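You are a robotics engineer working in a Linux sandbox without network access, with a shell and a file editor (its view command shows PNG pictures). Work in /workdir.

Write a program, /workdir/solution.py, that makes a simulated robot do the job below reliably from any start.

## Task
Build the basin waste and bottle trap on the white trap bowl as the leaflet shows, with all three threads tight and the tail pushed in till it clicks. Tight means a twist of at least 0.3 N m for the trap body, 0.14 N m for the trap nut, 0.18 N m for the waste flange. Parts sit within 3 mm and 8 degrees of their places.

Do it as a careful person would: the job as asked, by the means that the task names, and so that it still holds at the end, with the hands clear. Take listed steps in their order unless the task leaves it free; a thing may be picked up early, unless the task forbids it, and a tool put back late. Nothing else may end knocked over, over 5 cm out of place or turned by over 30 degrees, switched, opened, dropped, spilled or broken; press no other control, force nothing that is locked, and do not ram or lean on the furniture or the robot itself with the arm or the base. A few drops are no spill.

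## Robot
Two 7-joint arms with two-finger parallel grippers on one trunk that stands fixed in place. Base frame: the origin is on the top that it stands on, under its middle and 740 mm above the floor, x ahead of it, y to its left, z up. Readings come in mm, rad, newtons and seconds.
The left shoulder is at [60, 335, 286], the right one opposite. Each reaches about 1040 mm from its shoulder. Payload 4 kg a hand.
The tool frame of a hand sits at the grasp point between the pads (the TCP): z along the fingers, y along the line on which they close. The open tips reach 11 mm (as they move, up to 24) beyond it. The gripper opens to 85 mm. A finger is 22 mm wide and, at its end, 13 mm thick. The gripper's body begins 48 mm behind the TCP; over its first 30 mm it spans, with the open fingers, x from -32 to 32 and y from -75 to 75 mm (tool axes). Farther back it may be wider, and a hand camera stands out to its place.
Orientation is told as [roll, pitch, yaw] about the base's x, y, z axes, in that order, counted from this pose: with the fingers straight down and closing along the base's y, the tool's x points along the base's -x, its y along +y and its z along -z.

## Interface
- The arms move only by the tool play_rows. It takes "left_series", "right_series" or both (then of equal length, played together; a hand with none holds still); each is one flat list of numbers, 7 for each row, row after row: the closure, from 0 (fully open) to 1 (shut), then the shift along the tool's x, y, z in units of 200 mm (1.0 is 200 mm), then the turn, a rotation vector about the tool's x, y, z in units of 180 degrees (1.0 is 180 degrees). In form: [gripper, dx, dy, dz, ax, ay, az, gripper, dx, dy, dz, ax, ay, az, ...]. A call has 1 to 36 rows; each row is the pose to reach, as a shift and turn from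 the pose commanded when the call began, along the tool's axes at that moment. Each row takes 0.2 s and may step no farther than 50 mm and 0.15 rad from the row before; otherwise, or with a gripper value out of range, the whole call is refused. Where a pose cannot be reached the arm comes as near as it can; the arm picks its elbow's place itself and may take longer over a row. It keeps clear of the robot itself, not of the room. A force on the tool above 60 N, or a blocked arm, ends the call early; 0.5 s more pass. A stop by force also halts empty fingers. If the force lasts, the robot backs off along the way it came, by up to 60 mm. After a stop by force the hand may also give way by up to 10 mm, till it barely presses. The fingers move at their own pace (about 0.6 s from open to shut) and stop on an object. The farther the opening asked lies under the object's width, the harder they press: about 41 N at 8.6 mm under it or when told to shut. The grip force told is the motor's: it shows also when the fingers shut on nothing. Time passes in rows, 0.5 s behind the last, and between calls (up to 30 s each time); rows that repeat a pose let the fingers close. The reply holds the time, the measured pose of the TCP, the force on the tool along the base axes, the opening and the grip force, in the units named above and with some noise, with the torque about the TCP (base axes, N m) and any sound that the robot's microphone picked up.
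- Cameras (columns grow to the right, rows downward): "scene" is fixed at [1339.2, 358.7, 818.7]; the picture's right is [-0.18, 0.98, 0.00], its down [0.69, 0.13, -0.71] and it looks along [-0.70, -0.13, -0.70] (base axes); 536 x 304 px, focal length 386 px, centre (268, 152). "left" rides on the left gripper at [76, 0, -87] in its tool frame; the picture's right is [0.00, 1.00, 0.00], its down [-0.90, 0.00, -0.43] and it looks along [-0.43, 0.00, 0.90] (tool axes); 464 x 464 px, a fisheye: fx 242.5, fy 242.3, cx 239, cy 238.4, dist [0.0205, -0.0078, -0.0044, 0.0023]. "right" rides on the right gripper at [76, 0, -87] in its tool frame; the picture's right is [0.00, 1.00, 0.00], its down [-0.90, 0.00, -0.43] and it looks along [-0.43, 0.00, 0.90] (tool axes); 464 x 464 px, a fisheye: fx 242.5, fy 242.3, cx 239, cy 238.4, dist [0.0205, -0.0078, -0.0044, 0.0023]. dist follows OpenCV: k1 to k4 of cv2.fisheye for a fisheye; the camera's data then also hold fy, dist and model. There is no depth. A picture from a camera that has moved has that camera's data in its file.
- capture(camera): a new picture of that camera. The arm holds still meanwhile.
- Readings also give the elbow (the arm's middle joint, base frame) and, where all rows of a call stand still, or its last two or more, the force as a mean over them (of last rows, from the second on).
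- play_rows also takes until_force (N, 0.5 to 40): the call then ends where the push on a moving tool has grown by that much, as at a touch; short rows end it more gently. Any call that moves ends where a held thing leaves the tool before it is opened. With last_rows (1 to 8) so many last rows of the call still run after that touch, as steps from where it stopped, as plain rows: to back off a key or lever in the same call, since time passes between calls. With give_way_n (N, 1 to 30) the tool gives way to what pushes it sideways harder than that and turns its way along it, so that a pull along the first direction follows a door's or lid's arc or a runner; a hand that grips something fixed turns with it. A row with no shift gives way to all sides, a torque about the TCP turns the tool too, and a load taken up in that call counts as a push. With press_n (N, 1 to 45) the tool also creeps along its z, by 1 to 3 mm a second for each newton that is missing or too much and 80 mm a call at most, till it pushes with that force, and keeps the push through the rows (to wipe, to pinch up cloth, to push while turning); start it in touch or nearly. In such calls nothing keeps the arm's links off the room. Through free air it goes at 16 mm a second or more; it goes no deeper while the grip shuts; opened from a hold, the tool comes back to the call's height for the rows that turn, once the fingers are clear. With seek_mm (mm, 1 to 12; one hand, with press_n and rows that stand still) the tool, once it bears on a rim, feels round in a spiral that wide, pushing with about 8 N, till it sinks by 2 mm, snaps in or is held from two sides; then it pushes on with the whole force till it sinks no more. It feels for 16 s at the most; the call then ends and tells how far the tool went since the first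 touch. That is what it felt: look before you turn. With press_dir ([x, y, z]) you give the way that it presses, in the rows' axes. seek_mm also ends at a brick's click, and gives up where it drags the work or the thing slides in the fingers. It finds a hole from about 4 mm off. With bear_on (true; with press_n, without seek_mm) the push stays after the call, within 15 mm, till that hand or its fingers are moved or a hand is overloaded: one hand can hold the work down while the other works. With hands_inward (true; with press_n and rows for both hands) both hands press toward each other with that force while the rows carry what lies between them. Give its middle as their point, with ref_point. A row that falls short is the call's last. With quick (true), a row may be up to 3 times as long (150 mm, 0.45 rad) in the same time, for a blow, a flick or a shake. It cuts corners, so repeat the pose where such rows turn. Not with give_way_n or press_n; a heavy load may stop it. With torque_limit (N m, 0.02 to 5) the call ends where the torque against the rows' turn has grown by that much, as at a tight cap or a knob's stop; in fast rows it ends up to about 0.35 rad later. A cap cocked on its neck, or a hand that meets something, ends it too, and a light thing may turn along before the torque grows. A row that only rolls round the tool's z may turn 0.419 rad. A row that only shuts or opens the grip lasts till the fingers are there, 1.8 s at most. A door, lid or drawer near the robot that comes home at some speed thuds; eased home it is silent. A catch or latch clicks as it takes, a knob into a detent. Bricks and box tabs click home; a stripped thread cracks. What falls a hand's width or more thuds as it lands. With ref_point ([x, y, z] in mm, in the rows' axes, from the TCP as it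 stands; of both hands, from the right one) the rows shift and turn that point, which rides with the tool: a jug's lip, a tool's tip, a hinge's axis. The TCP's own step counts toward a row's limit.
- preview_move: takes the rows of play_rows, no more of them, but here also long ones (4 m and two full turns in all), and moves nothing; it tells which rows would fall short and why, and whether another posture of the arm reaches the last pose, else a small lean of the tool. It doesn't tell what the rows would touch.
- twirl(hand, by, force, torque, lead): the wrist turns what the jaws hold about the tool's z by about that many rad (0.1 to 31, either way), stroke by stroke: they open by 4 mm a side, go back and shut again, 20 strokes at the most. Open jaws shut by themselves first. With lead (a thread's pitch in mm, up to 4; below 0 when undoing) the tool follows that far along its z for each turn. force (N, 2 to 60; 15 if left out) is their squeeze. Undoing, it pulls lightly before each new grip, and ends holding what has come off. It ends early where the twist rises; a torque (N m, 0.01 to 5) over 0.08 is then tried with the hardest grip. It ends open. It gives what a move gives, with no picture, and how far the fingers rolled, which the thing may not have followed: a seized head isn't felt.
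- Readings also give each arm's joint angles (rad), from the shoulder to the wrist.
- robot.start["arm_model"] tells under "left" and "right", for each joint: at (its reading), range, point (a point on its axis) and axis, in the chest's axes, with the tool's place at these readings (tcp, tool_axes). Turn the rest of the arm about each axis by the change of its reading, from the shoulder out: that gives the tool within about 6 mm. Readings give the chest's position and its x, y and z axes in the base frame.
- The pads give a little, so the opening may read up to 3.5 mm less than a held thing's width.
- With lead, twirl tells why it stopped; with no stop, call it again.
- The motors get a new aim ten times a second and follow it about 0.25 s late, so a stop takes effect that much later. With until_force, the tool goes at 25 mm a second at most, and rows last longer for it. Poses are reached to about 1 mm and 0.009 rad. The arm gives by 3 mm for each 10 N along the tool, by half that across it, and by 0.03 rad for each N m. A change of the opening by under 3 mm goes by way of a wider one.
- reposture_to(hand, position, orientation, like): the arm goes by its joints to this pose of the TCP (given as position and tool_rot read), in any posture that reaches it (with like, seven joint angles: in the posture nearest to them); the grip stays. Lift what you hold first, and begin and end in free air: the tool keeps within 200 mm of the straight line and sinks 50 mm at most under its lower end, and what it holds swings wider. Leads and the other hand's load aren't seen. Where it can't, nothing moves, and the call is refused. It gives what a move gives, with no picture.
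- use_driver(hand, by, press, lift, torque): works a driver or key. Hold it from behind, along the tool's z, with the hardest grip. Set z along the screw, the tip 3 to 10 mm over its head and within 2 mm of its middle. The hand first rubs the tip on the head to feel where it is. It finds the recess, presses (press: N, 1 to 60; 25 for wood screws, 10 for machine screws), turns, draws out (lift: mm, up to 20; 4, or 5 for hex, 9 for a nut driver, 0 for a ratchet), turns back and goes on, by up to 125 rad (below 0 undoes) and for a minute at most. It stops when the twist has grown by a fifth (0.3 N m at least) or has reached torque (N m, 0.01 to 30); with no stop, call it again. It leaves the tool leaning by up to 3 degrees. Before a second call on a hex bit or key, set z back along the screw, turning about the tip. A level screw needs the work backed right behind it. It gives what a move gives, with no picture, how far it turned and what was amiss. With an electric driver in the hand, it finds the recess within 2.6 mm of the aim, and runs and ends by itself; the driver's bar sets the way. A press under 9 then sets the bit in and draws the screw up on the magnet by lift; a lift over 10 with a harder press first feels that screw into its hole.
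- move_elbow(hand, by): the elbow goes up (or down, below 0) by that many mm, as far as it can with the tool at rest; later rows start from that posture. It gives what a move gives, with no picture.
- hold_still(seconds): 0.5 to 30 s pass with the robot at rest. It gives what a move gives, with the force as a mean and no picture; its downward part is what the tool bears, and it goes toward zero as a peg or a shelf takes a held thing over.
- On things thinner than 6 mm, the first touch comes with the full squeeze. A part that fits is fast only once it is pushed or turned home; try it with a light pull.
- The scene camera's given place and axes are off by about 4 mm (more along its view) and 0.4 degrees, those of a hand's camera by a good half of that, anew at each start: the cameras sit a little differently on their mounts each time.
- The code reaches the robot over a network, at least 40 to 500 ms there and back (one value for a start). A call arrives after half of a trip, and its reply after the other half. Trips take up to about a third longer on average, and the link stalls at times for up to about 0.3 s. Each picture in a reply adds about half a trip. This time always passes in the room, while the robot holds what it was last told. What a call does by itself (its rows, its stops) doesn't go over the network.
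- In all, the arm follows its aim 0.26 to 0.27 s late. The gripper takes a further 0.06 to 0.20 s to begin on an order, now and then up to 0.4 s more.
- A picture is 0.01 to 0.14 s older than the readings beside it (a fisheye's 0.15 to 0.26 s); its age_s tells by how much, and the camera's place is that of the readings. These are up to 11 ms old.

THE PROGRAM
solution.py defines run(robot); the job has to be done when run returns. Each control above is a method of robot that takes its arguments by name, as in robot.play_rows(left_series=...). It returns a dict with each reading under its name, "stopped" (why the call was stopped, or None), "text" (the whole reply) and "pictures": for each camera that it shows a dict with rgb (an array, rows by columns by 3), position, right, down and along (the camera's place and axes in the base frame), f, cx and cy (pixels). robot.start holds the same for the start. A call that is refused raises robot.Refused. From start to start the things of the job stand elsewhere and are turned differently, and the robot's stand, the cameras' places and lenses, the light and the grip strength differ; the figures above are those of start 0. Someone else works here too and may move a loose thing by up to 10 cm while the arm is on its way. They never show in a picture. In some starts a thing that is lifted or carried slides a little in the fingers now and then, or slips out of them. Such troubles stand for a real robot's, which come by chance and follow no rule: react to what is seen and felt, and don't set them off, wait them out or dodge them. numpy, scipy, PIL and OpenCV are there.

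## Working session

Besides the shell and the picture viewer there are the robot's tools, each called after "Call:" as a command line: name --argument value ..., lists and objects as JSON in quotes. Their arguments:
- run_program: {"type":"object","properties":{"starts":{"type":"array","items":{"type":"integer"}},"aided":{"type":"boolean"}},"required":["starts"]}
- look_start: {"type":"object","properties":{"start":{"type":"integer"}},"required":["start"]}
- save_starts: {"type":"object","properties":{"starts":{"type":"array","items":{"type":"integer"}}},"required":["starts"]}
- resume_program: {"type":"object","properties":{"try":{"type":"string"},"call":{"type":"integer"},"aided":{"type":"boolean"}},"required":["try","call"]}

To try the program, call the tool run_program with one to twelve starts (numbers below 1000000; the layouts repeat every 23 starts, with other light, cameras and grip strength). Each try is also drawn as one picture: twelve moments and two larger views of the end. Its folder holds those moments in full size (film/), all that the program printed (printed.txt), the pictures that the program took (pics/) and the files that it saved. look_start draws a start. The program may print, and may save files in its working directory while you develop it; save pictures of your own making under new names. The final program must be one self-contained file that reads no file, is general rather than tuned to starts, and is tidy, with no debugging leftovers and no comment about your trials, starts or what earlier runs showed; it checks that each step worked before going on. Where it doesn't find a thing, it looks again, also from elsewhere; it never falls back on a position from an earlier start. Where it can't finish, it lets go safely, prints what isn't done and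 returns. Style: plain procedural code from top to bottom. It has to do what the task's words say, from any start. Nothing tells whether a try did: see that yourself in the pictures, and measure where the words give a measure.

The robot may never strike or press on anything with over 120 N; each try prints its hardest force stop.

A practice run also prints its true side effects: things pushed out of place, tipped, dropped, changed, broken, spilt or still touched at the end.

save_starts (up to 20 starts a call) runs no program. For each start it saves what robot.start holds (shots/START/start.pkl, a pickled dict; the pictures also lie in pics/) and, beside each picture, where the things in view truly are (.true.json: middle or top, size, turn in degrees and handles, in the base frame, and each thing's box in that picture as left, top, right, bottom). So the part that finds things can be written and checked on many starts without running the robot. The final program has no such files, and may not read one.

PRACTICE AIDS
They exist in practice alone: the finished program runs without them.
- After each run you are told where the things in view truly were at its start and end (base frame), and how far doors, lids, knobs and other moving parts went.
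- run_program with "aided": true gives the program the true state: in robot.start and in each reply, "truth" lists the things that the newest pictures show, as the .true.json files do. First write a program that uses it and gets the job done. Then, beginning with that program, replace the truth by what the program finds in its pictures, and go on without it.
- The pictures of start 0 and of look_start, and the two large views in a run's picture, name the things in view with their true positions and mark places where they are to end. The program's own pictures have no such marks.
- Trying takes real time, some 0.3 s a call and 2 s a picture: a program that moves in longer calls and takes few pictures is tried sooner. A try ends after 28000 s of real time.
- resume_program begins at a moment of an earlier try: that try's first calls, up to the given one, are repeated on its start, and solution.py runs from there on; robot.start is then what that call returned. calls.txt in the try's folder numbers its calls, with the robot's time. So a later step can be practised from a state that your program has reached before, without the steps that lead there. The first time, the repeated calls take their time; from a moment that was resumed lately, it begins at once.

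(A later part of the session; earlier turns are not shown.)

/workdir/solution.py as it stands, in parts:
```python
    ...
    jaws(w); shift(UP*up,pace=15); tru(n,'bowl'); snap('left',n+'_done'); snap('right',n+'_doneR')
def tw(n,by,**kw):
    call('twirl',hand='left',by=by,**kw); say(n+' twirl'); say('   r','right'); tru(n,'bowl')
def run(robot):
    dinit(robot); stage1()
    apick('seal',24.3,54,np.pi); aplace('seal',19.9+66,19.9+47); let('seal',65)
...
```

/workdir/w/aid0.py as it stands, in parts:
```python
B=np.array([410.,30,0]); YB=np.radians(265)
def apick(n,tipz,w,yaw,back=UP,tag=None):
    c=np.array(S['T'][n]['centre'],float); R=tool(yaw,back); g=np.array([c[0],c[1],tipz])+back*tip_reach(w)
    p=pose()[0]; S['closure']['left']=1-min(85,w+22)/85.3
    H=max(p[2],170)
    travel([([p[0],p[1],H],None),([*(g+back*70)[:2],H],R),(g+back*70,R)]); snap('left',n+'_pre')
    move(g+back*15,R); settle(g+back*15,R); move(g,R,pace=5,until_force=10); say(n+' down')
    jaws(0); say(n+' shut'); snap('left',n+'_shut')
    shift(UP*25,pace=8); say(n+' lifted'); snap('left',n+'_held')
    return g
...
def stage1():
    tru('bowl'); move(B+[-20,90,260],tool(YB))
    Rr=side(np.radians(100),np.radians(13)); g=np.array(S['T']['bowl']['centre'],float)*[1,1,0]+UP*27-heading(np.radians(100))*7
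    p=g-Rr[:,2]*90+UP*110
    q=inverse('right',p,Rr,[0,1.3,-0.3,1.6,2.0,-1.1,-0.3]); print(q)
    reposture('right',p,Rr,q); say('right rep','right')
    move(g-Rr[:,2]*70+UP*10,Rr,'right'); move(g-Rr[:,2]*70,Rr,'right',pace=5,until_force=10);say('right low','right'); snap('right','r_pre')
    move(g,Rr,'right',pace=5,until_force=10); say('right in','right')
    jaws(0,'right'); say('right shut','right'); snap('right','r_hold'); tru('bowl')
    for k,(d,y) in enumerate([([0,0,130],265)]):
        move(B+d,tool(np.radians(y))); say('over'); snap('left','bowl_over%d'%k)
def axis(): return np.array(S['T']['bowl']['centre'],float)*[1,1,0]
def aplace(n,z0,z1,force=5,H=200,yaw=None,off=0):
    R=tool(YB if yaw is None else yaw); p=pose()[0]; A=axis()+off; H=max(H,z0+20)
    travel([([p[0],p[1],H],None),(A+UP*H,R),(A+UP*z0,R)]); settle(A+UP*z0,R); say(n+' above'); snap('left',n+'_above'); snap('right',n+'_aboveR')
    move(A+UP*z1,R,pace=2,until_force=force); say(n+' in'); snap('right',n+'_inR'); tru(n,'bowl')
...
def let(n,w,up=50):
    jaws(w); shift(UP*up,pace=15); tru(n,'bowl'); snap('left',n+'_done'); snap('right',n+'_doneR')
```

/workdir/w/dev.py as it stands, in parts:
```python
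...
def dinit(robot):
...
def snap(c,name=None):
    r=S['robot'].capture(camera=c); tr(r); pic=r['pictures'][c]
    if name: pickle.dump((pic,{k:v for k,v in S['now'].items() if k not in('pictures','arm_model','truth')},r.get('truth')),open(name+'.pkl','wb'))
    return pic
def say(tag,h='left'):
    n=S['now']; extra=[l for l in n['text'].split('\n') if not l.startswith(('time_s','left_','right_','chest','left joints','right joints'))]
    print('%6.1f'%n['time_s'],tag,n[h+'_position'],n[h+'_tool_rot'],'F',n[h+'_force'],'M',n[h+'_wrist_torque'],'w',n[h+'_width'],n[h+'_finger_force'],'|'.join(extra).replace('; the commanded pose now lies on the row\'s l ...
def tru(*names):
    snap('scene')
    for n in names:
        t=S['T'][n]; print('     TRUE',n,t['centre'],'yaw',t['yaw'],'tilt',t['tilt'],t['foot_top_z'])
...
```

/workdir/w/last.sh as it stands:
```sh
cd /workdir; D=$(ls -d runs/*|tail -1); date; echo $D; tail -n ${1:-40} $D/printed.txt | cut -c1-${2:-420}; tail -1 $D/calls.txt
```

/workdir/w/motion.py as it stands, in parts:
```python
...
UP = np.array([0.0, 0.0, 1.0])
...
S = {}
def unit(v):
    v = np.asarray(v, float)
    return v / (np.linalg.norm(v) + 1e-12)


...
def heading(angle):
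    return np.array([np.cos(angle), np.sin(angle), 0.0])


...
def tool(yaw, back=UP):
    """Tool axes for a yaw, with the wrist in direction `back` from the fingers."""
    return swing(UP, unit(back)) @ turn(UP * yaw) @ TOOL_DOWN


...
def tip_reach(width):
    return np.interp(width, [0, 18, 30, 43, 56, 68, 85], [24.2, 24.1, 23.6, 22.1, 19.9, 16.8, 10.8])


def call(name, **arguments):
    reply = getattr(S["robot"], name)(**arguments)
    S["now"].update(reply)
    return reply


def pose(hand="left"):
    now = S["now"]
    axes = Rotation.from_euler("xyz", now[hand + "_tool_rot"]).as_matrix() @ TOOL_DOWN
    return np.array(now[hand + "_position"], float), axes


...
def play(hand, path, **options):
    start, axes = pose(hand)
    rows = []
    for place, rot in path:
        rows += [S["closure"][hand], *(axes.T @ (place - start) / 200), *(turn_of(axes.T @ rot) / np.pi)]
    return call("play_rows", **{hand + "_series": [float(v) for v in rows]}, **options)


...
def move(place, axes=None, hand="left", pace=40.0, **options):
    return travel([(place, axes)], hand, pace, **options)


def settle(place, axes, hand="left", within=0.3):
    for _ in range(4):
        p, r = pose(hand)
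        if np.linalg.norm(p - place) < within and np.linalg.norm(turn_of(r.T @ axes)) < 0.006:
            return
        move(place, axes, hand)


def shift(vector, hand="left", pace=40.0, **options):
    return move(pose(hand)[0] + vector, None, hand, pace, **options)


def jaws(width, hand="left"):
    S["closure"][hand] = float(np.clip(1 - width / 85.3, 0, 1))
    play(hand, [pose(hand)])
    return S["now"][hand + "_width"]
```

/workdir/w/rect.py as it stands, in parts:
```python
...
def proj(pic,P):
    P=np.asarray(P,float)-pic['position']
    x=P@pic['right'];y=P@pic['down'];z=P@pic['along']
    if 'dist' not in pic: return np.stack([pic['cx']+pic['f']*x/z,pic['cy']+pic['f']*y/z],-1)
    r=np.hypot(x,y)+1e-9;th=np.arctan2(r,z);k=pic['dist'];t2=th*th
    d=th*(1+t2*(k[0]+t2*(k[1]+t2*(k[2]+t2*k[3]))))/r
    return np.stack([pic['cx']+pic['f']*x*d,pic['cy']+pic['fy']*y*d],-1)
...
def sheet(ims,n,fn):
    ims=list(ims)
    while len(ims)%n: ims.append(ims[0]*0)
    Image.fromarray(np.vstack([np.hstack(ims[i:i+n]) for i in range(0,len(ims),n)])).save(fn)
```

Call:
resume_program --try "008_start0" --call 19 --aided true

```text
start 0: the program ran to its end; ended at 200 s after 99 calls; force stops 0; side effects: bt bowl is still touched; picture: runs/011_start0/film.png
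truly, at the start (base frame, mm): trap bowl middle [863.0, 496.0, 30.0], turned 124.0 degrees; bowl seal middle [520.0, 216.0, 26.0], turned 45.0 degrees; dip tube middle [408.0, 316.0, 69.0], turned 45.0 degrees; compression washer middle [528.0, 160.0, 13.0], turned -110.0 degrees; basin gasket middle [639.0, 335.0, 27.0], turned 45.0 degrees; hair basket middle [726.0, 603.0, 21.0], turned -99.0 degrees; waste cover middle [500.0, 404.0, 27.0], turned 94.0 degrees; trap body middle [685.0, 270.0, 39.0], turned 60.0 degrees; trap nut middle [437.0, 251.0, 25.0], turned -125.0 degrees; waste tail middle [576.0, 484.0, 64.0], turned 45.0 degrees; waste flange middle [675.0, 511.0, 9.0], turned -138.0 degrees; trap leaflet middle [452.0, 630.0, 133.0], turned 42.0 degrees; trap kit board middle [550.0, 356.0, 16.0], turned 45.0 degrees
truly, at the end (base frame, mm): trap bowl middle [412.0, 30.0, 30.0], turned 72.0 degrees; bowl seal middle [412.0, 31.0, 48.0], turned 131.0 degrees; compression washer middle [528.0, 160.0, 13.0], turned -110.0 degrees; basin gasket middle [639.0, 335.0, 27.0], turned 45.0 degrees; hair basket middle [726.0, 603.0, 21.0], turned -99.0 degrees; waste cover middle [500.0, 404.0, 27.0], turned 94.0 degrees; trap body middle [413.0, 20.0, 95.0], turned -86.0 degrees; trap nut middle [437.0, 251.0, 25.0], turned -125.0 degrees; waste tail middle [576.0, 484.0, 64.0], turned 45.0 degrees; waste flange middle [675.0, 511.0, 9.0], turned -138.0 degrees; clip pack middle [281.0, 16.0, 9.0], turned 49.0 degrees; olive pack middle [203.0, 94.0, 9.0], turned 49.0 degrees; trap kit board middle [550.0, 356.0, 16.0], turned 45.0 degrees
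7 0.1 
 161.1 body shut [685.6, 269.4, 85.9] [-0.002, -0.002, -2.096] F [0.1, -0.6, 0.1] M [-0.02, -0.03, -0.01] w 42.8 41.0 
 163.4 body lifted [685.9, 270.8, 111.0] [0.0, -0.002, -2.096] F [-0.3, -0.6, -1.3] M [0.0, 0.02, 0.0] w 42.8 41.5 
 172.3 body above [411.9, 32.2, 186.5] [0.005, 0.002, -1.654] F [0.4, 0.3, -0.4] M [0.01, -0.01, 0.0] w 42.8 40.7 
 177.1 body in [411.9, 32.0, 165.4] [-0.003, 0.0, -1.655] F [-0.5, 0.1, -0.8] M [0.0, 0.04, -0.01] w 42.8 40.8 stopped in row 14 (left hand): touch
     TRUE body [412.0, 33.0, 119.0] yaw 85.0 tilt 2 [79.0, 159.0]
     TRUE bowl [412.0, 30.0, 30.0] yaw 72.0 tilt 0 [0.0, 60.0]
 179.4 centred [412.3, 30.7, 165.8] [-0.002, -0.002, -1.656] F [-1.0, -0.1, -2.0] M [0.0, -0.01, -0.01] w 42.8 40.7 
 181.0 on neck [412.5, 29.7, 165.2] [0.0, 0.0, -1.66] F [0.0, 0.3, -0.8] M [0.03, -0.02, -0.01] w 42.8 40.9 stopped in row 3 (left hand): touch
     TRUE body [413.0, 31.0, 119.0] yaw 85.0 tilt 2 [78.0, 159.0]
     TRUE tube [413.0, 31.0, 49.0] yaw 130.0 tilt 0 [4.0, 94.0]
     TRUE bowl [412.0, 30.0, 30.0] yaw 72.0 tilt 0 [0.0, 60.0]
 191.6 body twirl [413.3, 32.0, 164.4] [0.0, 0.003, 1.627] F [-1.7, -0.4, 0.8] M [0.0, 0.02, 0.02] w 63.9 0.0 fingers rolled: 3.002|strokes: 2
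 191.6    r [414.7, 17.5, 28.4] [0.016, 1.337, -1.381] F [-0.2, 0.0, 0.8] M [0.08, 0.0, -0.02] w 55.8 41.2 fingers rolled: 3.002|strokes: 2
     TRUE body [413.0, 20.0, 95.0] yaw -86.0 tilt 0 [56.0, 135.0]
     TRUE bowl [412.0, 30.0, 30.0] yaw 72.0 tilt 0 [0.0, 60.0]
 195.2 body twirl [413.3, 32.0, 164.5] [0.0, 0.003, 1.627] F [0.9, -0.2, -0.1] M [0.01, 0.0, 0.02] w 0.0 33.2 fingers rolled: 0.0|strokes: 0|stopped: the jaws are shut, and hold nothing
 195.2    r [414.6, 17.4, 28.4] [0.016, 1.337, -1.381] F [0.5, 0.6, 1.6] M [0.06, 0.01, -0.02] w 55.8 40.8 fingers rolled: 0.0|strokes: 0|stopped: the jaws are shut, and hold nothing
     TRUE body [413.0, 20.0, 95.0] yaw -86.0 tilt 0 [56.0, 135.0]
     TRUE bowl [412.0, 30.0, 30.0] yaw 72.0 tilt 0 [0.0, 60.0]
 198.2 body twirl [413.3, 32.1, 164.5] [0.0, 0.003, 1.627] F [0.3, -0.5, 0.2] M [-0.01, -0.02, -0.03] w 0.0 32.7 fingers rolled: 0.0|strokes: 0|stopped: the jaws are shut, and hold nothing
 198.2    r [414.6, 17.5, 28.4] [0.016, 1.337, -1.381] F [1.1, -0.6, 0.5] M [0.04, 0.01, -0.02] w 55.8 40.7 fingers rolled: 0.0|strokes: 0|stopped: the jaws are shut, and hold nothing
     TRUE body [413.0, 20.0, 95.0] yaw -86.0 tilt 0 [56.0, 134.0]
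     TRUE bowl [412.0, 30.0, 30.0] yaw 72.0 tilt 0 [0.0, 60.0]
```

```bash
cd /workdir; head -12 runs/011_start0/printed.txt | cut -c1-220; tail -1 runs/011_start0/calls.txt
python3 - <<'E'
s=open('w/aid0.py').read()
s=s.replace("c=np.array(S['T'][n]['centre'],float); R=tool(yaw,back)","c=np.array(S['T'][n]['centre'],float)-(n=='body')*11*heading(np.radians(S['T'][n]['yaw'])); R=tool(yaw,back)")
s+='''
def tw(n,by,**kw):
    call('twirl',hand='left',by=by,**kw); say(n+' twirl'); print('       R',S['now']['right_force'],S['now']['right_wrist_torque']); tru(n,'bowl')
'''
open('w/aid0.py','w').write(s)
E
cat > w/aid.py <<'E'
def run(robot):
    dinit(robot); tru('body'); jaws(60)
    A=axis(); move(A+UP*170,tool(np.radians(200))); g=A+UP*(56+65+22); move(g,pace=5); settle(g,pose()[1]); say('at')
    tw('body',3.0,force=20,lead=2.5,torque=0.35)
    tw('body',3.0,force=20,lead=2.5,torque=0.35)
    tw('body',6.0,force=20,lead=2.5,torque=0.35)
    tw('body',20.0,force=20,lead=2.5,torque=0.35); snap('right','body_tw'); print(S['now']['text'])
E
cat w/motion.py w/dev.py w/aid0.py w/aid.py > solution.py
```

```text
     TRUE bowl [412.0, 30.0, 30.0] yaw 72.0 tilt 0 [0.0, 60.0]
[-0.27  0.98 -0.29  1.93  1.98 -1.2  -0.33]
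  57.9 right rep [429.3, -63.7, 157.1] [-0.005, 1.341, -1.403] F [0.7, -1.0, 0.3] M [0.0, -0.01, 0.03] w 84.9 0.0 
  60.9 right low [425.8, -43.9, 42.5] [0.0, 1.348, -1.394] F [0.2, -0.5, 0.4] M [-0.01, -0.01, 0.02] w 84.9 0.0 
  65.5 right in [415.1, 18.0, 28.4] [0.007, 1.332, -1.393] F [1.3, -0.7, -0.2] M [-0.01, -0.06, 0.12] w 84.9 0.1 stopped in row 14 (right hand): touch
  67.5 right shut [414.3, 17.2, 28.3] [0.014, 1.335, -1.382] F [1.6, -1.6, 0.5] M [-0.09, 0.0, 0.06] w 55.8 40.1 
     TRUE bowl [412.0, 30.0, 30.0] yaw 71.0 tilt 0 [0.0, 60.0]
  70.4 over [410.3, 28.5, 130.0] [-0.002, 0.0, -1.66] F [-0.1, -1.4, -0.8] M [0.03, 0.0, -0.01] w 85.2 0.0 
  82.9 seal down [519.7, 215.6, 43.6] [0.0, -0.003, 3.138] F [0.4, 0.2, 0.2] M [0.03, 0.02, 0.0] w 76.3 0.0 
  84.9 seal shut [519.7, 215.6, 43.7] [0.002, -0.002, 3.138] F [-0.6, 0.5, 0.3] M [0.0, -0.03, -0.03] w 54.8 40.5 
  87.2 seal lifted [520.0, 216.1, 69.1] [0.002, -0.002, 3.138] F [0.9, 0.4, 0.0] M [0.01, 0.0, 0.0] w 54.8 41.0 
  97.0 seal above [412.2, 30.0, 86.3] [0.002, 0.001, -1.66] F [-0.2, 0.1, -0.5] M [0.0, 0.04, 0.0] w 54.8 41.2 
118 199.1 s capture
```

Call:
resume_program --try "011_start0" --call 118 --aided true

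```text
start 0: the program ran to its end; ended at 327 s after 17 calls; force stops 0; side effects: bt bowl is still touched; bt body is still touched; picture: runs/012_start0/film.png
truly, at the start (base frame, mm): trap bowl middle [863.0, 496.0, 30.0], turned 124.0 degrees; bowl seal middle [520.0, 216.0, 26.0], turned 45.0 degrees; dip tube middle [408.0, 316.0, 69.0], turned 45.0 degrees; compression washer middle [528.0, 160.0, 13.0], turned -110.0 degrees; basin gasket middle [639.0, 335.0, 27.0], turned 45.0 degrees; hair basket middle [726.0, 603.0, 21.0], turned -99.0 degrees; waste cover middle [500.0, 404.0, 27.0], turned 94.0 degrees; trap body middle [685.0, 270.0, 39.0], turned 60.0 degrees; trap nut middle [437.0, 251.0, 25.0], turned -125.0 degrees; waste tail middle [576.0, 484.0, 64.0], turned 45.0 degrees; waste flange middle [675.0, 511.0, 9.0], turned -138.0 degrees; trap leaflet middle [452.0, 630.0, 133.0], turned 42.0 degrees; trap kit board middle [550.0, 356.0, 16.0], turned 45.0 degrees
truly, at the end (base frame, mm): trap bowl middle [411.0, 30.0, 33.0], turned 76.0 degrees; bowl seal middle [411.0, 27.0, 51.0], turned 135.0 degrees; dip tube middle [411.0, 27.0, 52.0], turned 127.0 degrees; compression washer middle [527.0, 160.0, 13.0], turned -110.0 degrees; basin gasket middle [639.0, 335.0, 27.0], turned 45.0 degrees; hair basket middle [726.0, 603.0, 21.0], turned -99.0 degrees; waste cover middle [500.0, 404.0, 27.0], turned 94.0 degrees; trap body middle [409.0, 32.0, 96.0], turned 101.0 degrees; trap nut middle [437.0, 251.0, 25.0], turned -125.0 degrees; waste tail middle [576.0, 484.0, 64.0], turned 45.0 degrees; waste flange middle [675.0, 511.0, 9.0], turned -138.0 degrees; clip pack middle [281.0, 16.0, 9.0], turned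 49.0 degrees; olive pack middle [203.0, 94.0, 9.0], turned 49.0 degrees; trap kit board middle [550.0, 356.0, 16.0], turned 45.0 degrees
     TRUE body [415.0, 34.0, 96.0] yaw -85.0 tilt 16 [47.0, 146.0]
 211.3 at [412.4, 30.7, 142.9] [-0.002, 0.0, -2.787] F [-1.7, -0.9, 3.5] M [-0.01, 0.02, 0.02] w 61.9 0.1 
 213.2 body twirl [414.3, 27.0, 147.4] [0.018, 0.009, -2.791] F [0.2, -1.4, 4.0] M [-0.29, -0.14, -0.04] w 9.4 40.7 fingers rolled: 0.0|strokes: 0|stopped: the grip shut on nothing
       R [0.5, 0.3, 4.2] [-0.11, 0.16, 0.3]
     TRUE body [408.0, 29.0, 98.0] yaw -99.0 tilt 6 [54.0, 142.0]
     TRUE bowl [412.0, 33.0, 33.0] yaw 73.0 tilt 6 [-1.0, 66.0]
 222.8 body twirl [402.1, 40.8, 144.8] [0.023, -0.003, 0.499] F [3.1, 0.2, 1.9] M [-0.01, -0.04, 0.02] w 15.2 0.9 fingers rolled: 3.002|strokes: 2
       R [-2.2, -2.2, -3.5] [-0.13, -0.27, 0.06]
     TRUE body [412.0, 41.0, 96.0] yaw 90.0 tilt 1 [56.0, 136.0]
     TRUE bowl [412.0, 32.0, 32.0] yaw 75.0 tilt 1 [1.0, 62.0]
 295.5 body twirl [419.4, 34.2, 143.5] [0.066, 0.03, -0.529] F [1.4, 2.5, -0.4] M [0.04, -0.09, 0.03] w 35.8 0.0 fingers rolled: 5.288|strokes: 7|stopped: it turns too hard, or the strokes slip, at about 0.16 N m
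       R [-1.9, -0.8, 2.8] [0.07, -0.18, -0.01]
     TRUE body [402.0, 28.0, 95.0] yaw 151.0 tilt 7 [52.0, 139.0]
     TRUE bowl [412.0, 30.0, 33.0] yaw 76.0 tilt 7 [-1.0, 66.0]
 326.1 body twirl [426.7, 21.6, 143.0] [0.049, 0.059, -1.232] F [2.4, -0.8, 0.6] M [-0.03, 0.08, 0.1] w 9.4 41.1 fingers rolled: 2.147|strokes: 4|stopped: the arm has no room for the strokes
       R [-3.3, -0.5, 4.1] [-0.2, -0.34, -0.06]
     TRUE body [409.0, 32.0, 96.0] yaw 101.0 tilt 8 [52.0, 141.0]
     TRUE bowl [411.0, 30.0, 33.0] yaw 76.0 tilt 8 [-1.0, 68.0]
time_s: 326.1
left_position: [426.7, 21.6, 143.0]
left_tool_rot: [0.049, 0.059, -1.232]
left_force: [2.4, -0.8, 0.6]
left_wrist_torque: [-0.03, 0.08, 0.1]
left_width: 9.4
left_finger_force: 41.1
left_joint angles: [0.164, 0.85, -1.051, 1.585, 0.826, 1.244, 2.974]
left_elbow: [370.9, 287.8, 571.6]
right_position: [413.7, 18.3, 30.5]
right_tool_rot: [0.063, 1.328, -1.328]
right_force: [-3.3, -0.5, 4.1]
right_wrist_torque: [-0.2, -0.34, -0.06]
right_width: 55.3
right_finger_force: 39.8
right_joint angles: [-0.122, 1.3, -0.342, 1.848, 1.812, -1.009, -0.072]
right_elbow: [460.4, -384.4, 399.3]
chest position: [-0.1, -0.1, 285.7]
chest axes: [[1.0, 0.0, 0.0], [0.0, 1.0, 0.0], [0.0, 0.0, 1.0]]
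fingers rolled: 2.147
strokes: 4
stopped: the arm has no room for the strokes
```

```bash
cd /workdir; bash w/last.sh 60 260 | head -30; python3 - <<'E'
exec(open('/workdir/w/rect.py').read())
import glob
ims=[pickle.load(open(f,'rb'))[0]['rgb'] for f in ('runs/011_start0/r_pre.pkl','runs/011_start0/r_hold.pkl',glob.glob('runs/012*/body_tw.pkl')[0])]
sheet(ims,3,'w/a.png')
E
```

```text
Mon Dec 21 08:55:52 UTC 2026
runs/012_start0
     TRUE body [415.0, 34.0, 96.0] yaw -85.0 tilt 16 [47.0, 146.0]
 211.3 at [412.4, 30.7, 142.9] [-0.002, 0.0, -2.787] F [-1.7, -0.9, 3.5] M [-0.01, 0.02, 0.02] w 61.9 0.1 
 213.2 body twirl [414.3, 27.0, 147.4] [0.018, 0.009, -2.791] F [0.2, -1.4, 4.0] M [-0.29, -0.14, -0.04] w 9.4 40.7 fingers rolled: 0.0|strokes: 0|stopped: the grip shut on nothing
       R [0.5, 0.3, 4.2] [-0.11, 0.16, 0.3]
     TRUE body [408.0, 29.0, 98.0] yaw -99.0 tilt 6 [54.0, 142.0]
     TRUE bowl [412.0, 33.0, 33.0] yaw 73.0 tilt 6 [-1.0, 66.0]
 222.8 body twirl [402.1, 40.8, 144.8] [0.023, -0.003, 0.499] F [3.1, 0.2, 1.9] M [-0.01, -0.04, 0.02] w 15.2 0.9 fingers rolled: 3.002|strokes: 2
       R [-2.2, -2.2, -3.5] [-0.13, -0.27, 0.06]
     TRUE body [412.0, 41.0, 96.0] yaw 90.0 tilt 1 [56.0, 136.0]
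     TRUE bowl [412.0, 32.0, 32.0] yaw 75.0 tilt 1 [1.0, 62.0]
 295.5 body twirl [419.4, 34.2, 143.5] [0.066, 0.03, -0.529] F [1.4, 2.5, -0.4] M [0.04, -0.09, 0.03] w 35.8 0.0 fingers rolled: 5.288|strokes: 7|stopped: it turns too hard, or the strokes slip, at about 0.16 N m
       R [-1.9, -0.8, 2.8] [0.07, -0.18, -0.01]
     TRUE body [402.0, 28.0, 95.0] yaw 151.0 tilt 7 [52.0, 139.0]
     TRUE bowl [412.0, 30.0, 33.0] yaw 76.0 tilt 7 [-1.0, 66.0]
 326.1 body twirl [426.7, 21.6, 143.0] [0.049, 0.059, -1.232] F [2.4, -0.8, 0.6] M [-0.03, 0.08, 0.1] w 9.4 41.1 fingers rolled: 2.147|strokes: 4|stopped: the arm has no room for the strokes
       R [-3.3, -0.5, 4.1] [-0.2, -0.34, -0.06]
     TRUE body [409.0, 32.0, 96.0] yaw 101.0 tilt 8 [52.0, 141.0]
     TRUE bowl [411.0, 30.0, 33.0] yaw 76.0 tilt 8 [-1.0, 68.0]
time_s: 326.1
left_position: [426.7, 21.6, 143.0]
left_tool_rot: [0.049, 0.059, -1.232]
left_force: [2.4, -0.8, 0.6]
left_wrist_torque: [-0.03, 0.08, 0.1]
left_width: 9.4
left_finger_force: 41.1
left_joint angles: [0.164, 0.85, -1.051, 1.585, 0.826, 1.244, 2.974]
left_elbow: [370.9, 287.8, 571.6]
right_position: [413.7, 18.3, 30.5]
```

View /workdir/w/a.png

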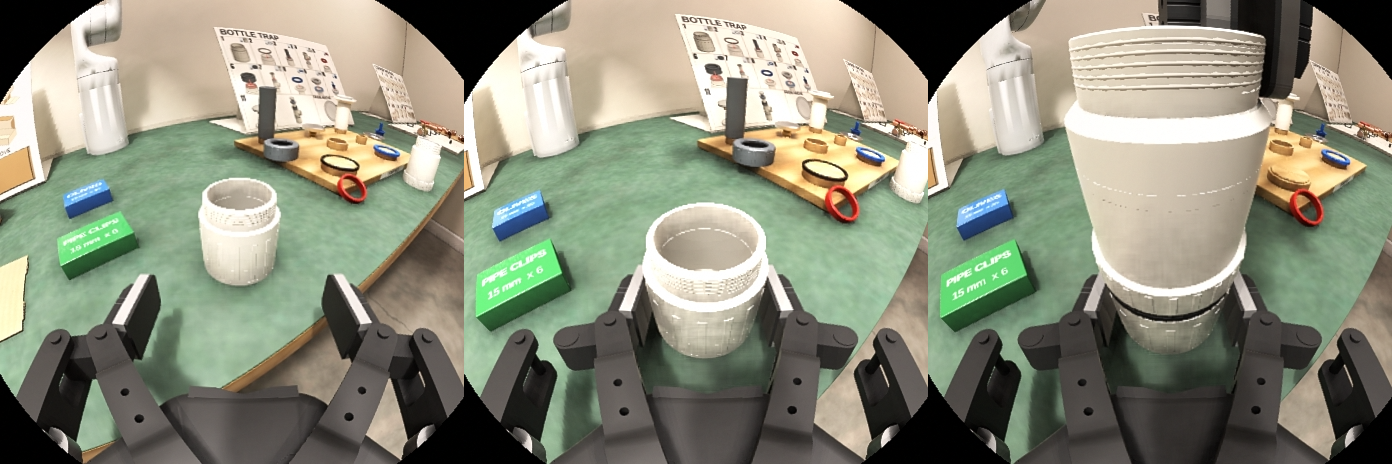

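```bash
cd /workdir; python3 - <<'E'
s=open('w/aid0.py').read()
s=s.replace("""    move(g,Rr,'right',pace=5,until_force=10); say('right in','right')""","""    move(g-Rr[:,2]*14,Rr,'right',pace=5,until_force=10); say('right in','right')
    for d in (12,9,6,3,0):
        move(g-Rr[:,2]*d,Rr,'right',pace=2); play('right',[pose('right')]*4); say('right in %d'%d,'right'); print(S['now']['right_joint angles'])
    move(B+[-40,60,200],tool(np.radians(180))); move(B+[-100,-50,110],tool(np.radians(20),unit([-.5,0,1]))); snap('left','r_side'); move(B+[-60,20,200],tool(np.radians(120)))""")
open('w/aid0t.py','w').write(s)
E
cat > w/aid.py <<'E'
def run(robot):
    dinit(robot); stage1()
E
cat w/motion.py w/dev.py w/aid0t.py w/aid.py > solution.py
```

```text
(no output)
```

Call:
resume_program --try "008_start0" --call 19 --aided true

```text
start 0: the program ran to its end; ended at 102 s after 26 calls; force stops 0; side effects: bt bowl is still touched; picture: runs/013_start0/film.png
truly, at the start (base frame, mm): trap bowl middle [863.0, 496.0, 30.0], turned 124.0 degrees; bowl seal middle [520.0, 216.0, 26.0], turned 45.0 degrees; dip tube middle [408.0, 316.0, 69.0], turned 45.0 degrees; compression washer middle [528.0, 160.0, 13.0], turned -110.0 degrees; basin gasket middle [639.0, 335.0, 27.0], turned 45.0 degrees; hair basket middle [726.0, 603.0, 21.0], turned -99.0 degrees; waste cover middle [500.0, 404.0, 27.0], turned 94.0 degrees; trap body middle [685.0, 270.0, 39.0], turned 60.0 degrees; trap nut middle [437.0, 251.0, 25.0], turned -125.0 degrees; waste tail middle [576.0, 484.0, 64.0], turned 45.0 degrees; waste flange middle [675.0, 511.0, 9.0], turned -138.0 degrees; trap leaflet middle [452.0, 630.0, 133.0], turned 42.0 degrees; trap kit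 board middle [550.0, 356.0, 16.0], turned 45.0 degrees
truly, at the end (base frame, mm): trap bowl middle [413.0, 31.0, 30.0], turned 71.0 degrees; bowl seal middle [520.0, 216.0, 26.0], turned 45.0 degrees; dip tube middle [408.0, 316.0, 69.0], turned 45.0 degrees; compression washer middle [528.0, 160.0, 13.0], turned -110.0 degrees; basin gasket middle [639.0, 335.0, 27.0], turned 45.0 degrees; hair basket middle [726.0, 603.0, 21.0], turned -99.0 degrees; waste cover middle [500.0, 404.0, 27.0], turned 94.0 degrees; trap body middle [685.0, 270.0, 39.0], turned 60.0 degrees; trap nut middle [437.0, 251.0, 25.0], turned -125.0 degrees; waste tail middle [576.0, 484.0, 64.0], turned 45.0 degrees; waste flange middle [675.0, 511.0, 9.0], turned -138.0 degrees; clip pack middle [281.0, 16.0, 9.0], turned 49.0 degrees; olive pack middle [203.0, 94.0, 9.0], turned 49.0 degrees; trap kit board middle [550.0, 356.0, 16.0], turned 45.0 degrees
     TRUE bowl [412.0, 30.0, 30.0] yaw 72.0 tilt 0 [0.0, 60.0]
[-0.27  0.98 -0.29  1.93  1.98 -1.2  -0.33]
  57.9 right rep [428.6, -63.5, 157.6] [-0.001, 1.34, -1.401] F [-0.1, -0.3, 0.7] M [0.01, -0.01, -0.03] w 84.9 0.0 
  60.9 right low [425.8, -43.8, 42.8] [0.002, 1.342, -1.396] F [0.2, 0.6, 0.8] M [-0.08, -0.03, 0.02] w 84.9 0.0 
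  64.8 right in [414.9, 9.8, 29.7] [-0.002, 1.34, -1.4] F [0.8, 0.7, -0.4] M [0.0, -0.02, 0.0] w 84.9 0.1 
  67.7 right in 12 [415.1, 12.0, 29.5] [-0.003, 1.349, -1.401] F [-0.2, -1.2, -0.8] M [0.0, -0.02, -0.01] w 84.9 0.1 
[-0.141, 1.318, -0.342, 1.84, 1.827, -1.028, -0.086]
  70.7 right in 9 [414.9, 14.1, 29.3] [-0.003, 1.349, -1.401] F [0.9, 0.3, -0.2] M [0.03, 0.01, 0.0] w 84.9 0.0 
[-0.138, 1.319, -0.344, 1.84, 1.824, -1.025, -0.084]
  73.7 right in 6 [414.5, 17.4, 28.7] [-0.003, 1.34, -1.393] F [0.1, 0.2, 0.0] M [0.03, 0.03, 0.03] w 84.9 0.0 
[-0.127, 1.314, -0.344, 1.834, 1.826, -1.019, -0.093]
  76.8 right in 3 [414.9, 17.8, 27.8] [0.037, 1.333, -1.36] F [1.6, -1.9, 1.1] M [-0.14, -0.02, 0.16] w 84.9 0.0 
[-0.127, 1.312, -0.346, 1.841, 1.813, -1.009, -0.075]
  80.0 right in 0 [415.5, 18.7, 26.4] [-0.015, 1.323, -1.41] F [2.4, -13.1, 4.9] M [-0.69, -0.07, 0.21] w 84.9 0.1 
[-0.12, 1.307, -0.342, 1.838, 1.813, -1.004, -0.096]
  94.8 right shut [415.4, 18.8, 26.7] [-0.002, 1.325, -1.394] F [3.2, -11.8, 3.9] M [-0.71, -0.08, 0.32] w 55.6 40.9 
     TRUE bowl [413.0, 31.0, 30.0] yaw 71.0 tilt 0 [0.0, 60.0]
 100.7 over [410.3, 29.0, 130.3] [0.001, 0.002, -1.655] F [0.8, 0.2, 0.6] M [-0.01, -0.01, 0.04] w 85.2 0.0
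```

```bash
cd /workdir; python3 - <<'E'
exec(open('/workdir/w/rect.py').read())
import glob
pic=pickle.load(open(glob.glob('runs/013*/r_side.pkl')[0],'rb'))[0]
Image.fromarray(cv2.resize(pic['rgb'],None,fx=1.6,fy=1.6,interpolation=cv2.INTER_CUBIC)).save('w/a.png')
E
```

```text
(no output)
```

View /workdir/w/a.png

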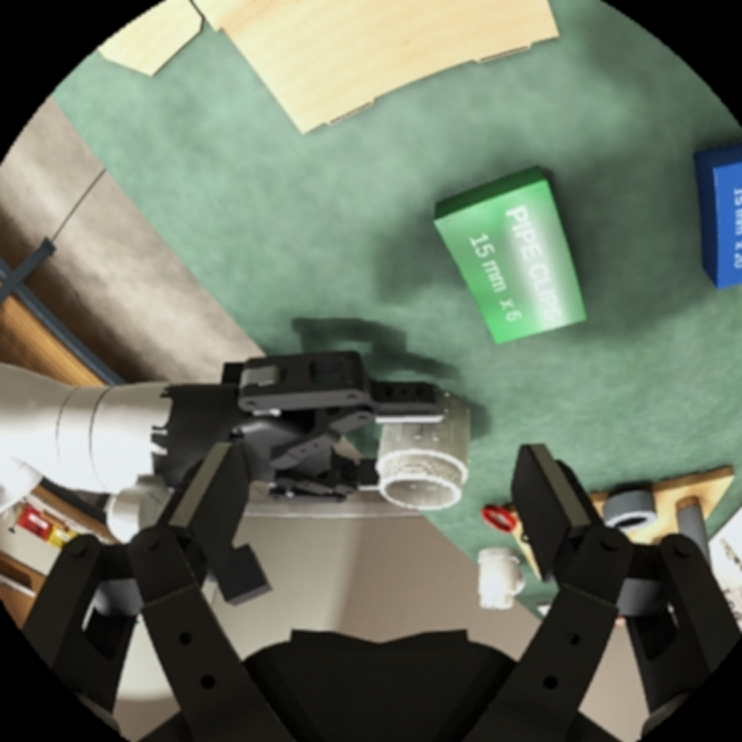

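```bash
cd /workdir; cat > w/t3.py <<'E'
exec(open('w/motion.py').read()); exec(open('w/rect.py').read())
pic,now,_=pickle.load(open('runs/013_start0/r_side.pkl','rb')); S['now']=now
p,R=pose('right')
# side view of the right hand, in its tool plane y=0
zz,xx=np.meshgrid(np.arange(-190,40,.25),np.arange(110,-80,-.25))
m=proj(pic,p+xx[...,None]*R[:,0]+zz[...,None]*R[:,2]).astype(np.float32)
a=cv2.remap(pic['rgb'],m[...,0],m[...,1],cv2.INTER_CUBIC); a=(255*(a/255.)**.6).astype(np.uint8)
for z in range(-180,40,20): cv2.line(a,((z+190)*4,0),((z+190)*4,760),(255,255,0),1); cv2.putText(a,str(z),((z+190)*4,12),0,.45,(255,0,0))
for x in range(-60,110,20): cv2.line(a,(0,(110-x)*4),(920,(110-x)*4),(255,255,0),1); cv2.putText(a,str(x),(0,(110-x)*4),0,.45,(255,0,0))
Image.fromarray(a).save('w/a.png'); print(R.T@(pic['position']-p))
E
python3 w/t3.py
```

```text
[ 116.90540716 -216.66226457  -58.99660063]
```

View /workdir/w/a.png

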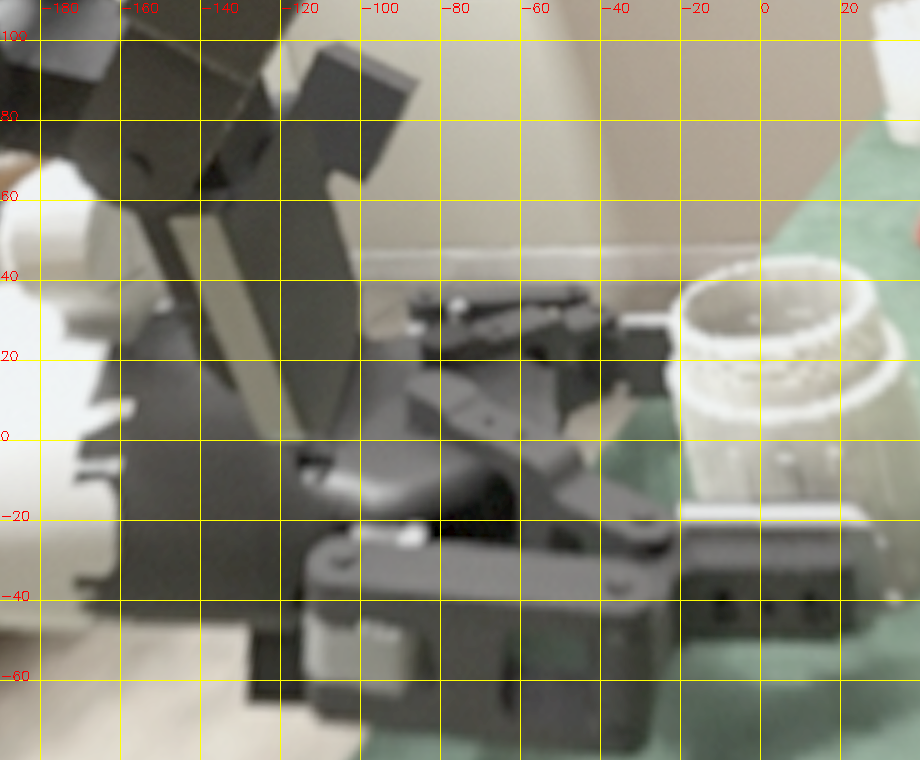

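```bash
cd /workdir
python3 - <<'E'
s=open('w/aid0.py').read()
s=s.replace("np.radians(100)","np.radians(128)").replace("YB=np.radians(265)","YB=np.radians(170)").replace("[([0,0,130],265)]","[([0,0,130],170),([0,0,130],260)]").replace("[0,1.3,-0.3,1.6,2.0,-1.1,-0.3]","[0.03,1.34,-0.28,1.49,2.16,-1.27,-0.43]")
s=s.replace("""R=tool(yaw,back); g=np.array([c[0],c[1],tipz])+back*tip_reach(w)""","""R=tool(yaw,back); g=(np.array([c[0],c[1],tipz]) if tag is None else c+back*tipz)+back*tip_reach(w)""")
s=s.replace("move(B+[-20,90,260],tool(YB))","move(B+[-20,90,260],tool(np.radians(200)))")
open('w/aid0.py','w').write(s)
E
cat > w/aid.py <<'E'
def run(robot):
    dinit(robot); stage1()
    apick('seal',24.3,54,np.pi); aplace('seal',19.9+66,19.9+47); let('seal',65)
    apick('tube',92,28,np.pi); aplace('tube',23.6+68+66,23.6+68,H=230); let('tube',45)
    y=np.radians(S['T']['body']['yaw'])
    apick('body',64,44,y+np.pi); aplace('body',22+64+100,22+64+50,H=230,yaw=np.radians(260))
    tw('body',3.0,force=20,lead=2.5,torque=0.35)
    tw('body',3.0,force=20,lead=2.5,torque=0.35)
    tw('body',20.0,force=20,lead=2.5,torque=0.35); snap('right','body_tw')
E
cat w/motion.py w/dev.py w/aid0.py w/aid.py > solution.py
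```

```text
(no output)
```

Call:
resume_program --try "008_start0" --call 19 --aided true

```text
start 0: the program ran to its end; ended at 278 s after 94 calls; force stops 0; side effects: bt bowl is still touched; picture: runs/014_start0/film.png
truly, at the start (base frame, mm): trap bowl middle [863.0, 496.0, 30.0], turned 124.0 degrees; bowl seal middle [520.0, 216.0, 26.0], turned 45.0 degrees; dip tube middle [408.0, 316.0, 69.0], turned 45.0 degrees; compression washer middle [528.0, 160.0, 13.0], turned -110.0 degrees; basin gasket middle [639.0, 335.0, 27.0], turned 45.0 degrees; hair basket middle [726.0, 603.0, 21.0], turned -99.0 degrees; waste cover middle [500.0, 404.0, 27.0], turned 94.0 degrees; trap body middle [685.0, 270.0, 39.0], turned 60.0 degrees; trap nut middle [437.0, 251.0, 25.0], turned -125.0 degrees; waste tail middle [576.0, 484.0, 64.0], turned 45.0 degrees; waste flange middle [675.0, 511.0, 9.0], turned -138.0 degrees; trap leaflet middle [452.0, 630.0, 133.0], turned 42.0 degrees; trap kit board middle [550.0, 356.0, 16.0], turned 45.0 degrees
truly, at the end (base frame, mm): trap bowl middle [411.0, 30.0, 30.0], turned 72.0 degrees; bowl seal middle [411.0, 30.0, 48.0], turned 34.0 degrees; compression washer middle [528.0, 160.0, 13.0], turned -110.0 degrees; basin gasket middle [639.0, 335.0, 27.0], turned 45.0 degrees; hair basket middle [726.0, 603.0, 21.0], turned -99.0 degrees; waste cover middle [500.0, 404.0, 27.0], turned 94.0 degrees; trap body middle [415.0, 41.0, 89.0], turned 72.0 degrees; trap nut middle [437.0, 251.0, 25.0], turned -125.0 degrees; waste tail middle [576.0, 484.0, 64.0], turned 45.0 degrees; waste flange middle [675.0, 511.0, 9.0], turned -138.0 degrees; clip pack middle [281.0, 16.0, 9.0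], turned 49.0 degrees; olive pack middle [203.0, 94.0, 9.0], turned 49.0 degrees; trap kit board middle [550.0, 356.0, 16.0], turned 45.0 degrees
tube shut [408.1, 316.3, 116.1] [-0.002, 0.002, -3.138] F [-0.4, -0.7, 0.2] M [0.01, 0.01, -0.01] w 28.6 40.5 
 120.3 tube lifted [407.9, 316.5, 141.1] [0.0, 0.002, -3.14] F [0.0, 0.2, -0.8] M [0.01, 0.01, 0.05] w 28.6 41.0 
 128.9 tube above [410.2, 29.7, 158.3] [0.004, -0.002, 2.974] F [0.0, -1.1, 0.4] M [0.02, -0.02, -0.02] w 28.6 41.1 
 137.8 tube in [411.9, 30.7, 95.9] [0.004, 0.0, 2.966] F [0.1, 0.0, 0.4] M [0.01, 0.0, 0.01] w 28.6 41.0 stopped in row 34 (left hand): touch
     TRUE tube [412.0, 30.0, 49.0] yaw 35.0 tilt 0 [4.0, 94.0]
     TRUE bowl [411.0, 30.0, 30.0] yaw 72.0 tilt 0 [0.0, 60.0]
     TRUE tube [412.0, 30.0, 49.0] yaw 35.0 tilt 0 [4.0, 94.0]
     TRUE bowl [411.0, 30.0, 30.0] yaw 72.0 tilt 0 [0.0, 60.0]
 155.5 body down [679.5, 260.5, 85.5] [-0.002, 0.004, -2.094] F [0.1, 0.2, -0.5] M [0.0, 0.04, 0.02] w 65.8 0.2 
 157.5 body shut [679.4, 260.6, 86.0] [0.002, -0.002, -2.096] F [-0.4, 0.9, 0.4] M [0.04, 0.03, 0.02] w 42.9 40.3 
 159.8 body lifted [679.3, 260.3, 110.8] [0.003, -0.002, -2.096] F [-0.5, 0.8, -0.6] M [0.0, -0.02, -0.01] w 42.9 40.7 
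 168.6 body above [411.6, 30.6, 186.0] [0.002, -0.002, -1.747] F [0.1, 0.2, -1.3] M [-0.02, 0.01, 0.01] w 42.9 40.5 
 175.8 body in [411.3, 29.9, 142.3] [0.002, -0.002, -1.747] F [0.0, 0.2, 1.7] M [0.0, 0.01, 0.0] w 42.9 40.6 stopped in row 26 (left hand): touch
     TRUE body [413.0, 41.0, 95.0] yaw 80.0 tilt 0 [56.0, 134.0]
     TRUE bowl [411.0, 30.0, 30.0] yaw 72.0 tilt 0 [0.0, 60.0]
 186.3 body twirl [410.1, 29.5, 141.2] [0.003, -0.004, 1.543] F [0.5, -0.5, 0.3] M [0.01, 0.04, 0.02] w 64.4 0.1 fingers rolled: 3.002|strokes: 2
       R [0.1, -0.5, 0.2] [-0.03, -0.01, 0.01]
     TRUE body [411.0, 19.0, 94.0] yaw -92.0 tilt 0 [55.0, 133.0]
     TRUE bowl [411.0, 30.0, 30.0] yaw 72.0 tilt 0 [0.0, 60.0]
 205.3 body twirl [411.6, 29.7, 140.8] [0.01, 0.002, 0.637] F [-1.3, -0.7, -0.1] M [-0.02, -0.01, 0.05] w 64.8 0.1 fingers rolled: 3.002|strokes: 3
       R [0.0, -1.3, 0.0] [0.0, -0.01, 0.0]
     TRUE body [410.0, 41.0, 93.0] yaw 96.0 tilt 0 [54.0, 132.0]
     TRUE bowl [411.0, 30.0, 30.0] yaw 72.0 tilt 0 [0.0, 60.0]
 276.5 body twirl [411.5, 30.1, 138.7] [0.009, 0.002, 1.236] F [-0.5, -1.1, -0.5] M [0.0, 0.02, -0.03] w 64.6 0.0 fingers rolled: 12.898|strokes: 7|stopped: the twist at the wrist rose to the torque asked for
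       R [-0.1, -0.2, 0.9] [0.0, -0.01, 0.04]
     TRUE body [415.0, 41.0, 89.0] yaw 72.0 tilt 0 [50.0, 128.0]
     TRUE bowl [411.0, 30.0, 30.0] yaw 72.0 tilt 0 [0.0, 60.0]
```

```bash
cd /workdir; bash w/last.sh 100 200 | head -24; tail -1 runs/014*/calls.txt
```

```text
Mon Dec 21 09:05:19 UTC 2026
runs/014_start0
     TRUE bowl [412.0, 30.0, 30.0] yaw 72.0 tilt 0 [0.0, 60.0]
[-0.04  1.17 -0.24  1.24  2.32 -1.66 -0.71]
  56.7 right rep [471.0, -45.0, 157.5] [0.009, 1.34, -0.897] F [0.7, -0.3, -0.5] M [-0.02, 0.0, 0.07] w 84.9 0.1 
  59.6 right low [458.2, -28.2, 43.0] [0.003, 1.337, -0.906] F [-0.4, 0.9, 0.3] M [0.02, 0.05, 0.01] w 84.9 0.1 
  63.9 right in [415.7, 24.0, 27.6] [-0.009, 1.349, -0.916] F [-0.6, -0.5, -0.2] M [-0.01, 0.02, 0.0] w 84.9 0.1 
  65.9 right shut [416.0, 24.0, 27.7] [-0.005, 1.349, -0.913] F [0.7, 0.4, 0.3] M [-0.03, 0.03, -0.01] w 55.8 40.7 
     TRUE bowl [411.0, 30.0, 30.0] yaw 72.0 tilt 0 [0.0, 60.0]
  69.0 over [410.3, 29.4, 129.6] [0.001, 0.002, 2.967] F [-0.2, -0.3, -0.1] M [-0.03, -0.02, 0.02] w 85.2 0.1 
  72.9 over [410.1, 30.9, 130.7] [0.0, 0.002, -1.744] F [-0.3, 1.2, 0.8] M [0.01, 0.0, 0.0] w 85.2 0.0 
  85.1 seal down [521.5, 216.0, 44.9] [0.009, -0.002, -3.142] F [0.6, -0.4, 0.9] M [-0.02, 0.01, -0.01] w 76.5 0.1 
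  87.1 seal shut [521.0, 215.8, 44.6] [0.009, 0.0, -3.142] F [-0.3, 0.4, -0.3] M [0.0, 0.01, -0.02] w 54.9 40.2 
  89.4 seal lifted [520.9, 216.7, 70.5] [0.009, 0.0, -3.142] F [0.0, 0.5, 0.9] M [0.0, 0.02, 0.0] w 54.9 40.8 
  98.0 seal above [411.4, 29.4, 85.8] [-0.002, 0.0, 2.965] F [0.3, 0.0, 0.8] M [-0.01, 0.02, 0.01] w 54.9 40.7 
 102.1 seal in [411.4, 30.0, 66.5] [-0.002, 0.0, 2.972] F [1.2, -0.3, -1.0] M [-0.01, -0.05, 0.02] w 54.9 41.1 
     TRUE seal [411.0, 30.0, 50.0] yaw 35.0 tilt 4 [46.0, 55.0]
     TRUE bowl [411.0, 30.0, 30.0] yaw 72.0 tilt 0 [0.0, 60.0]
     TRUE seal [411.0, 30.0, 48.0] yaw 35.0 tilt 0 [46.0, 50.0]
     TRUE bowl [411.0, 30.0, 30.0] yaw 72.0 tilt 0 [0.0, 60.0]
 116.0 tube down [408.1, 316.2, 115.9] [0.0, 0.0, -3.138] F [-0.3, 0.0, 0.0] M [0.0, -0.01, 0.0] w 50.1 0.1 
 118.0 tube shut [408.1, 316.3, 116.1] [-0.002, 0.002, -3.138] F [-0.4, -0.7, 0.2] M [0.01, 0.01, -0.01] w 28.6 40.5 
 120.3 tube lifted [407.9, 316.5, 141.1] [0.0, 0.002, -3.14] F [0.0, 0.2, -0.8] M [0.01, 0.01, 0.05] w 28.6 41.0 
 128.9 tube above [410.2, 29.7, 158.3] [0.004, -0.002, 2.974] F [0.0, -1.1, 0.4] M [0.02, -0.02, -0.02] w 28.6 41.1 
113 277.5 s capture
```

```bash
cd /workdir
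cat > w/aid.py <<'E'
def curve(n,steps,d):
    jaws(0); say(n+' regrip')
    for k in range(steps):
        r=call('play_rows',left_series=[1,0,0,0,0,0,d/np.pi]*5); print('   turn %.2f'%(d*(k+1)),r['left_tool_rot'][2],r['left_wrist_torque'][2],r['right_wrist_torque'][2],r['left_force'],r['stopped'])
        if abs(r['left_wrist_torque'][2])>.5: break
    r=call('hold_still',seconds=2); say('hold'); r=call('hold_still',seconds=2); say('hold')
def run(robot):
    dinit(robot); tru('body')
    curve('body',8,0.03); jaws(64); shift(UP*50); tru('body'); snap('left','body_done'); 
    t=np.radians(31)
    apick('washer',-1.5,38,np.radians(135),np.array([.707*np.sin(t),-.707*np.sin(t),np.cos(t)]),tag=1); tru('washer')
    aplace('washer',128+8+3+22.6,128-10+3+22.6,H=200); let('washer',50)
    apick('nut',14+6,52,np.radians(225)); aplace('nut',135+6+20.5,105+6+20.5,H=200,yaw=np.radians(260))
    tw('nut',25.0,force=20,lead=2,torque=0.2); shift(UP*50); snap('left','nut_done')
    apick('tail',24+67,52,np.radians(225)); aplace('tail',145+67+20.5,100+67+20.5,H=260,yaw=np.radians(260))
E
cat w/motion.py w/dev.py w/aid0.py w/aid.py > solution.py
```

```text
(no output)
```

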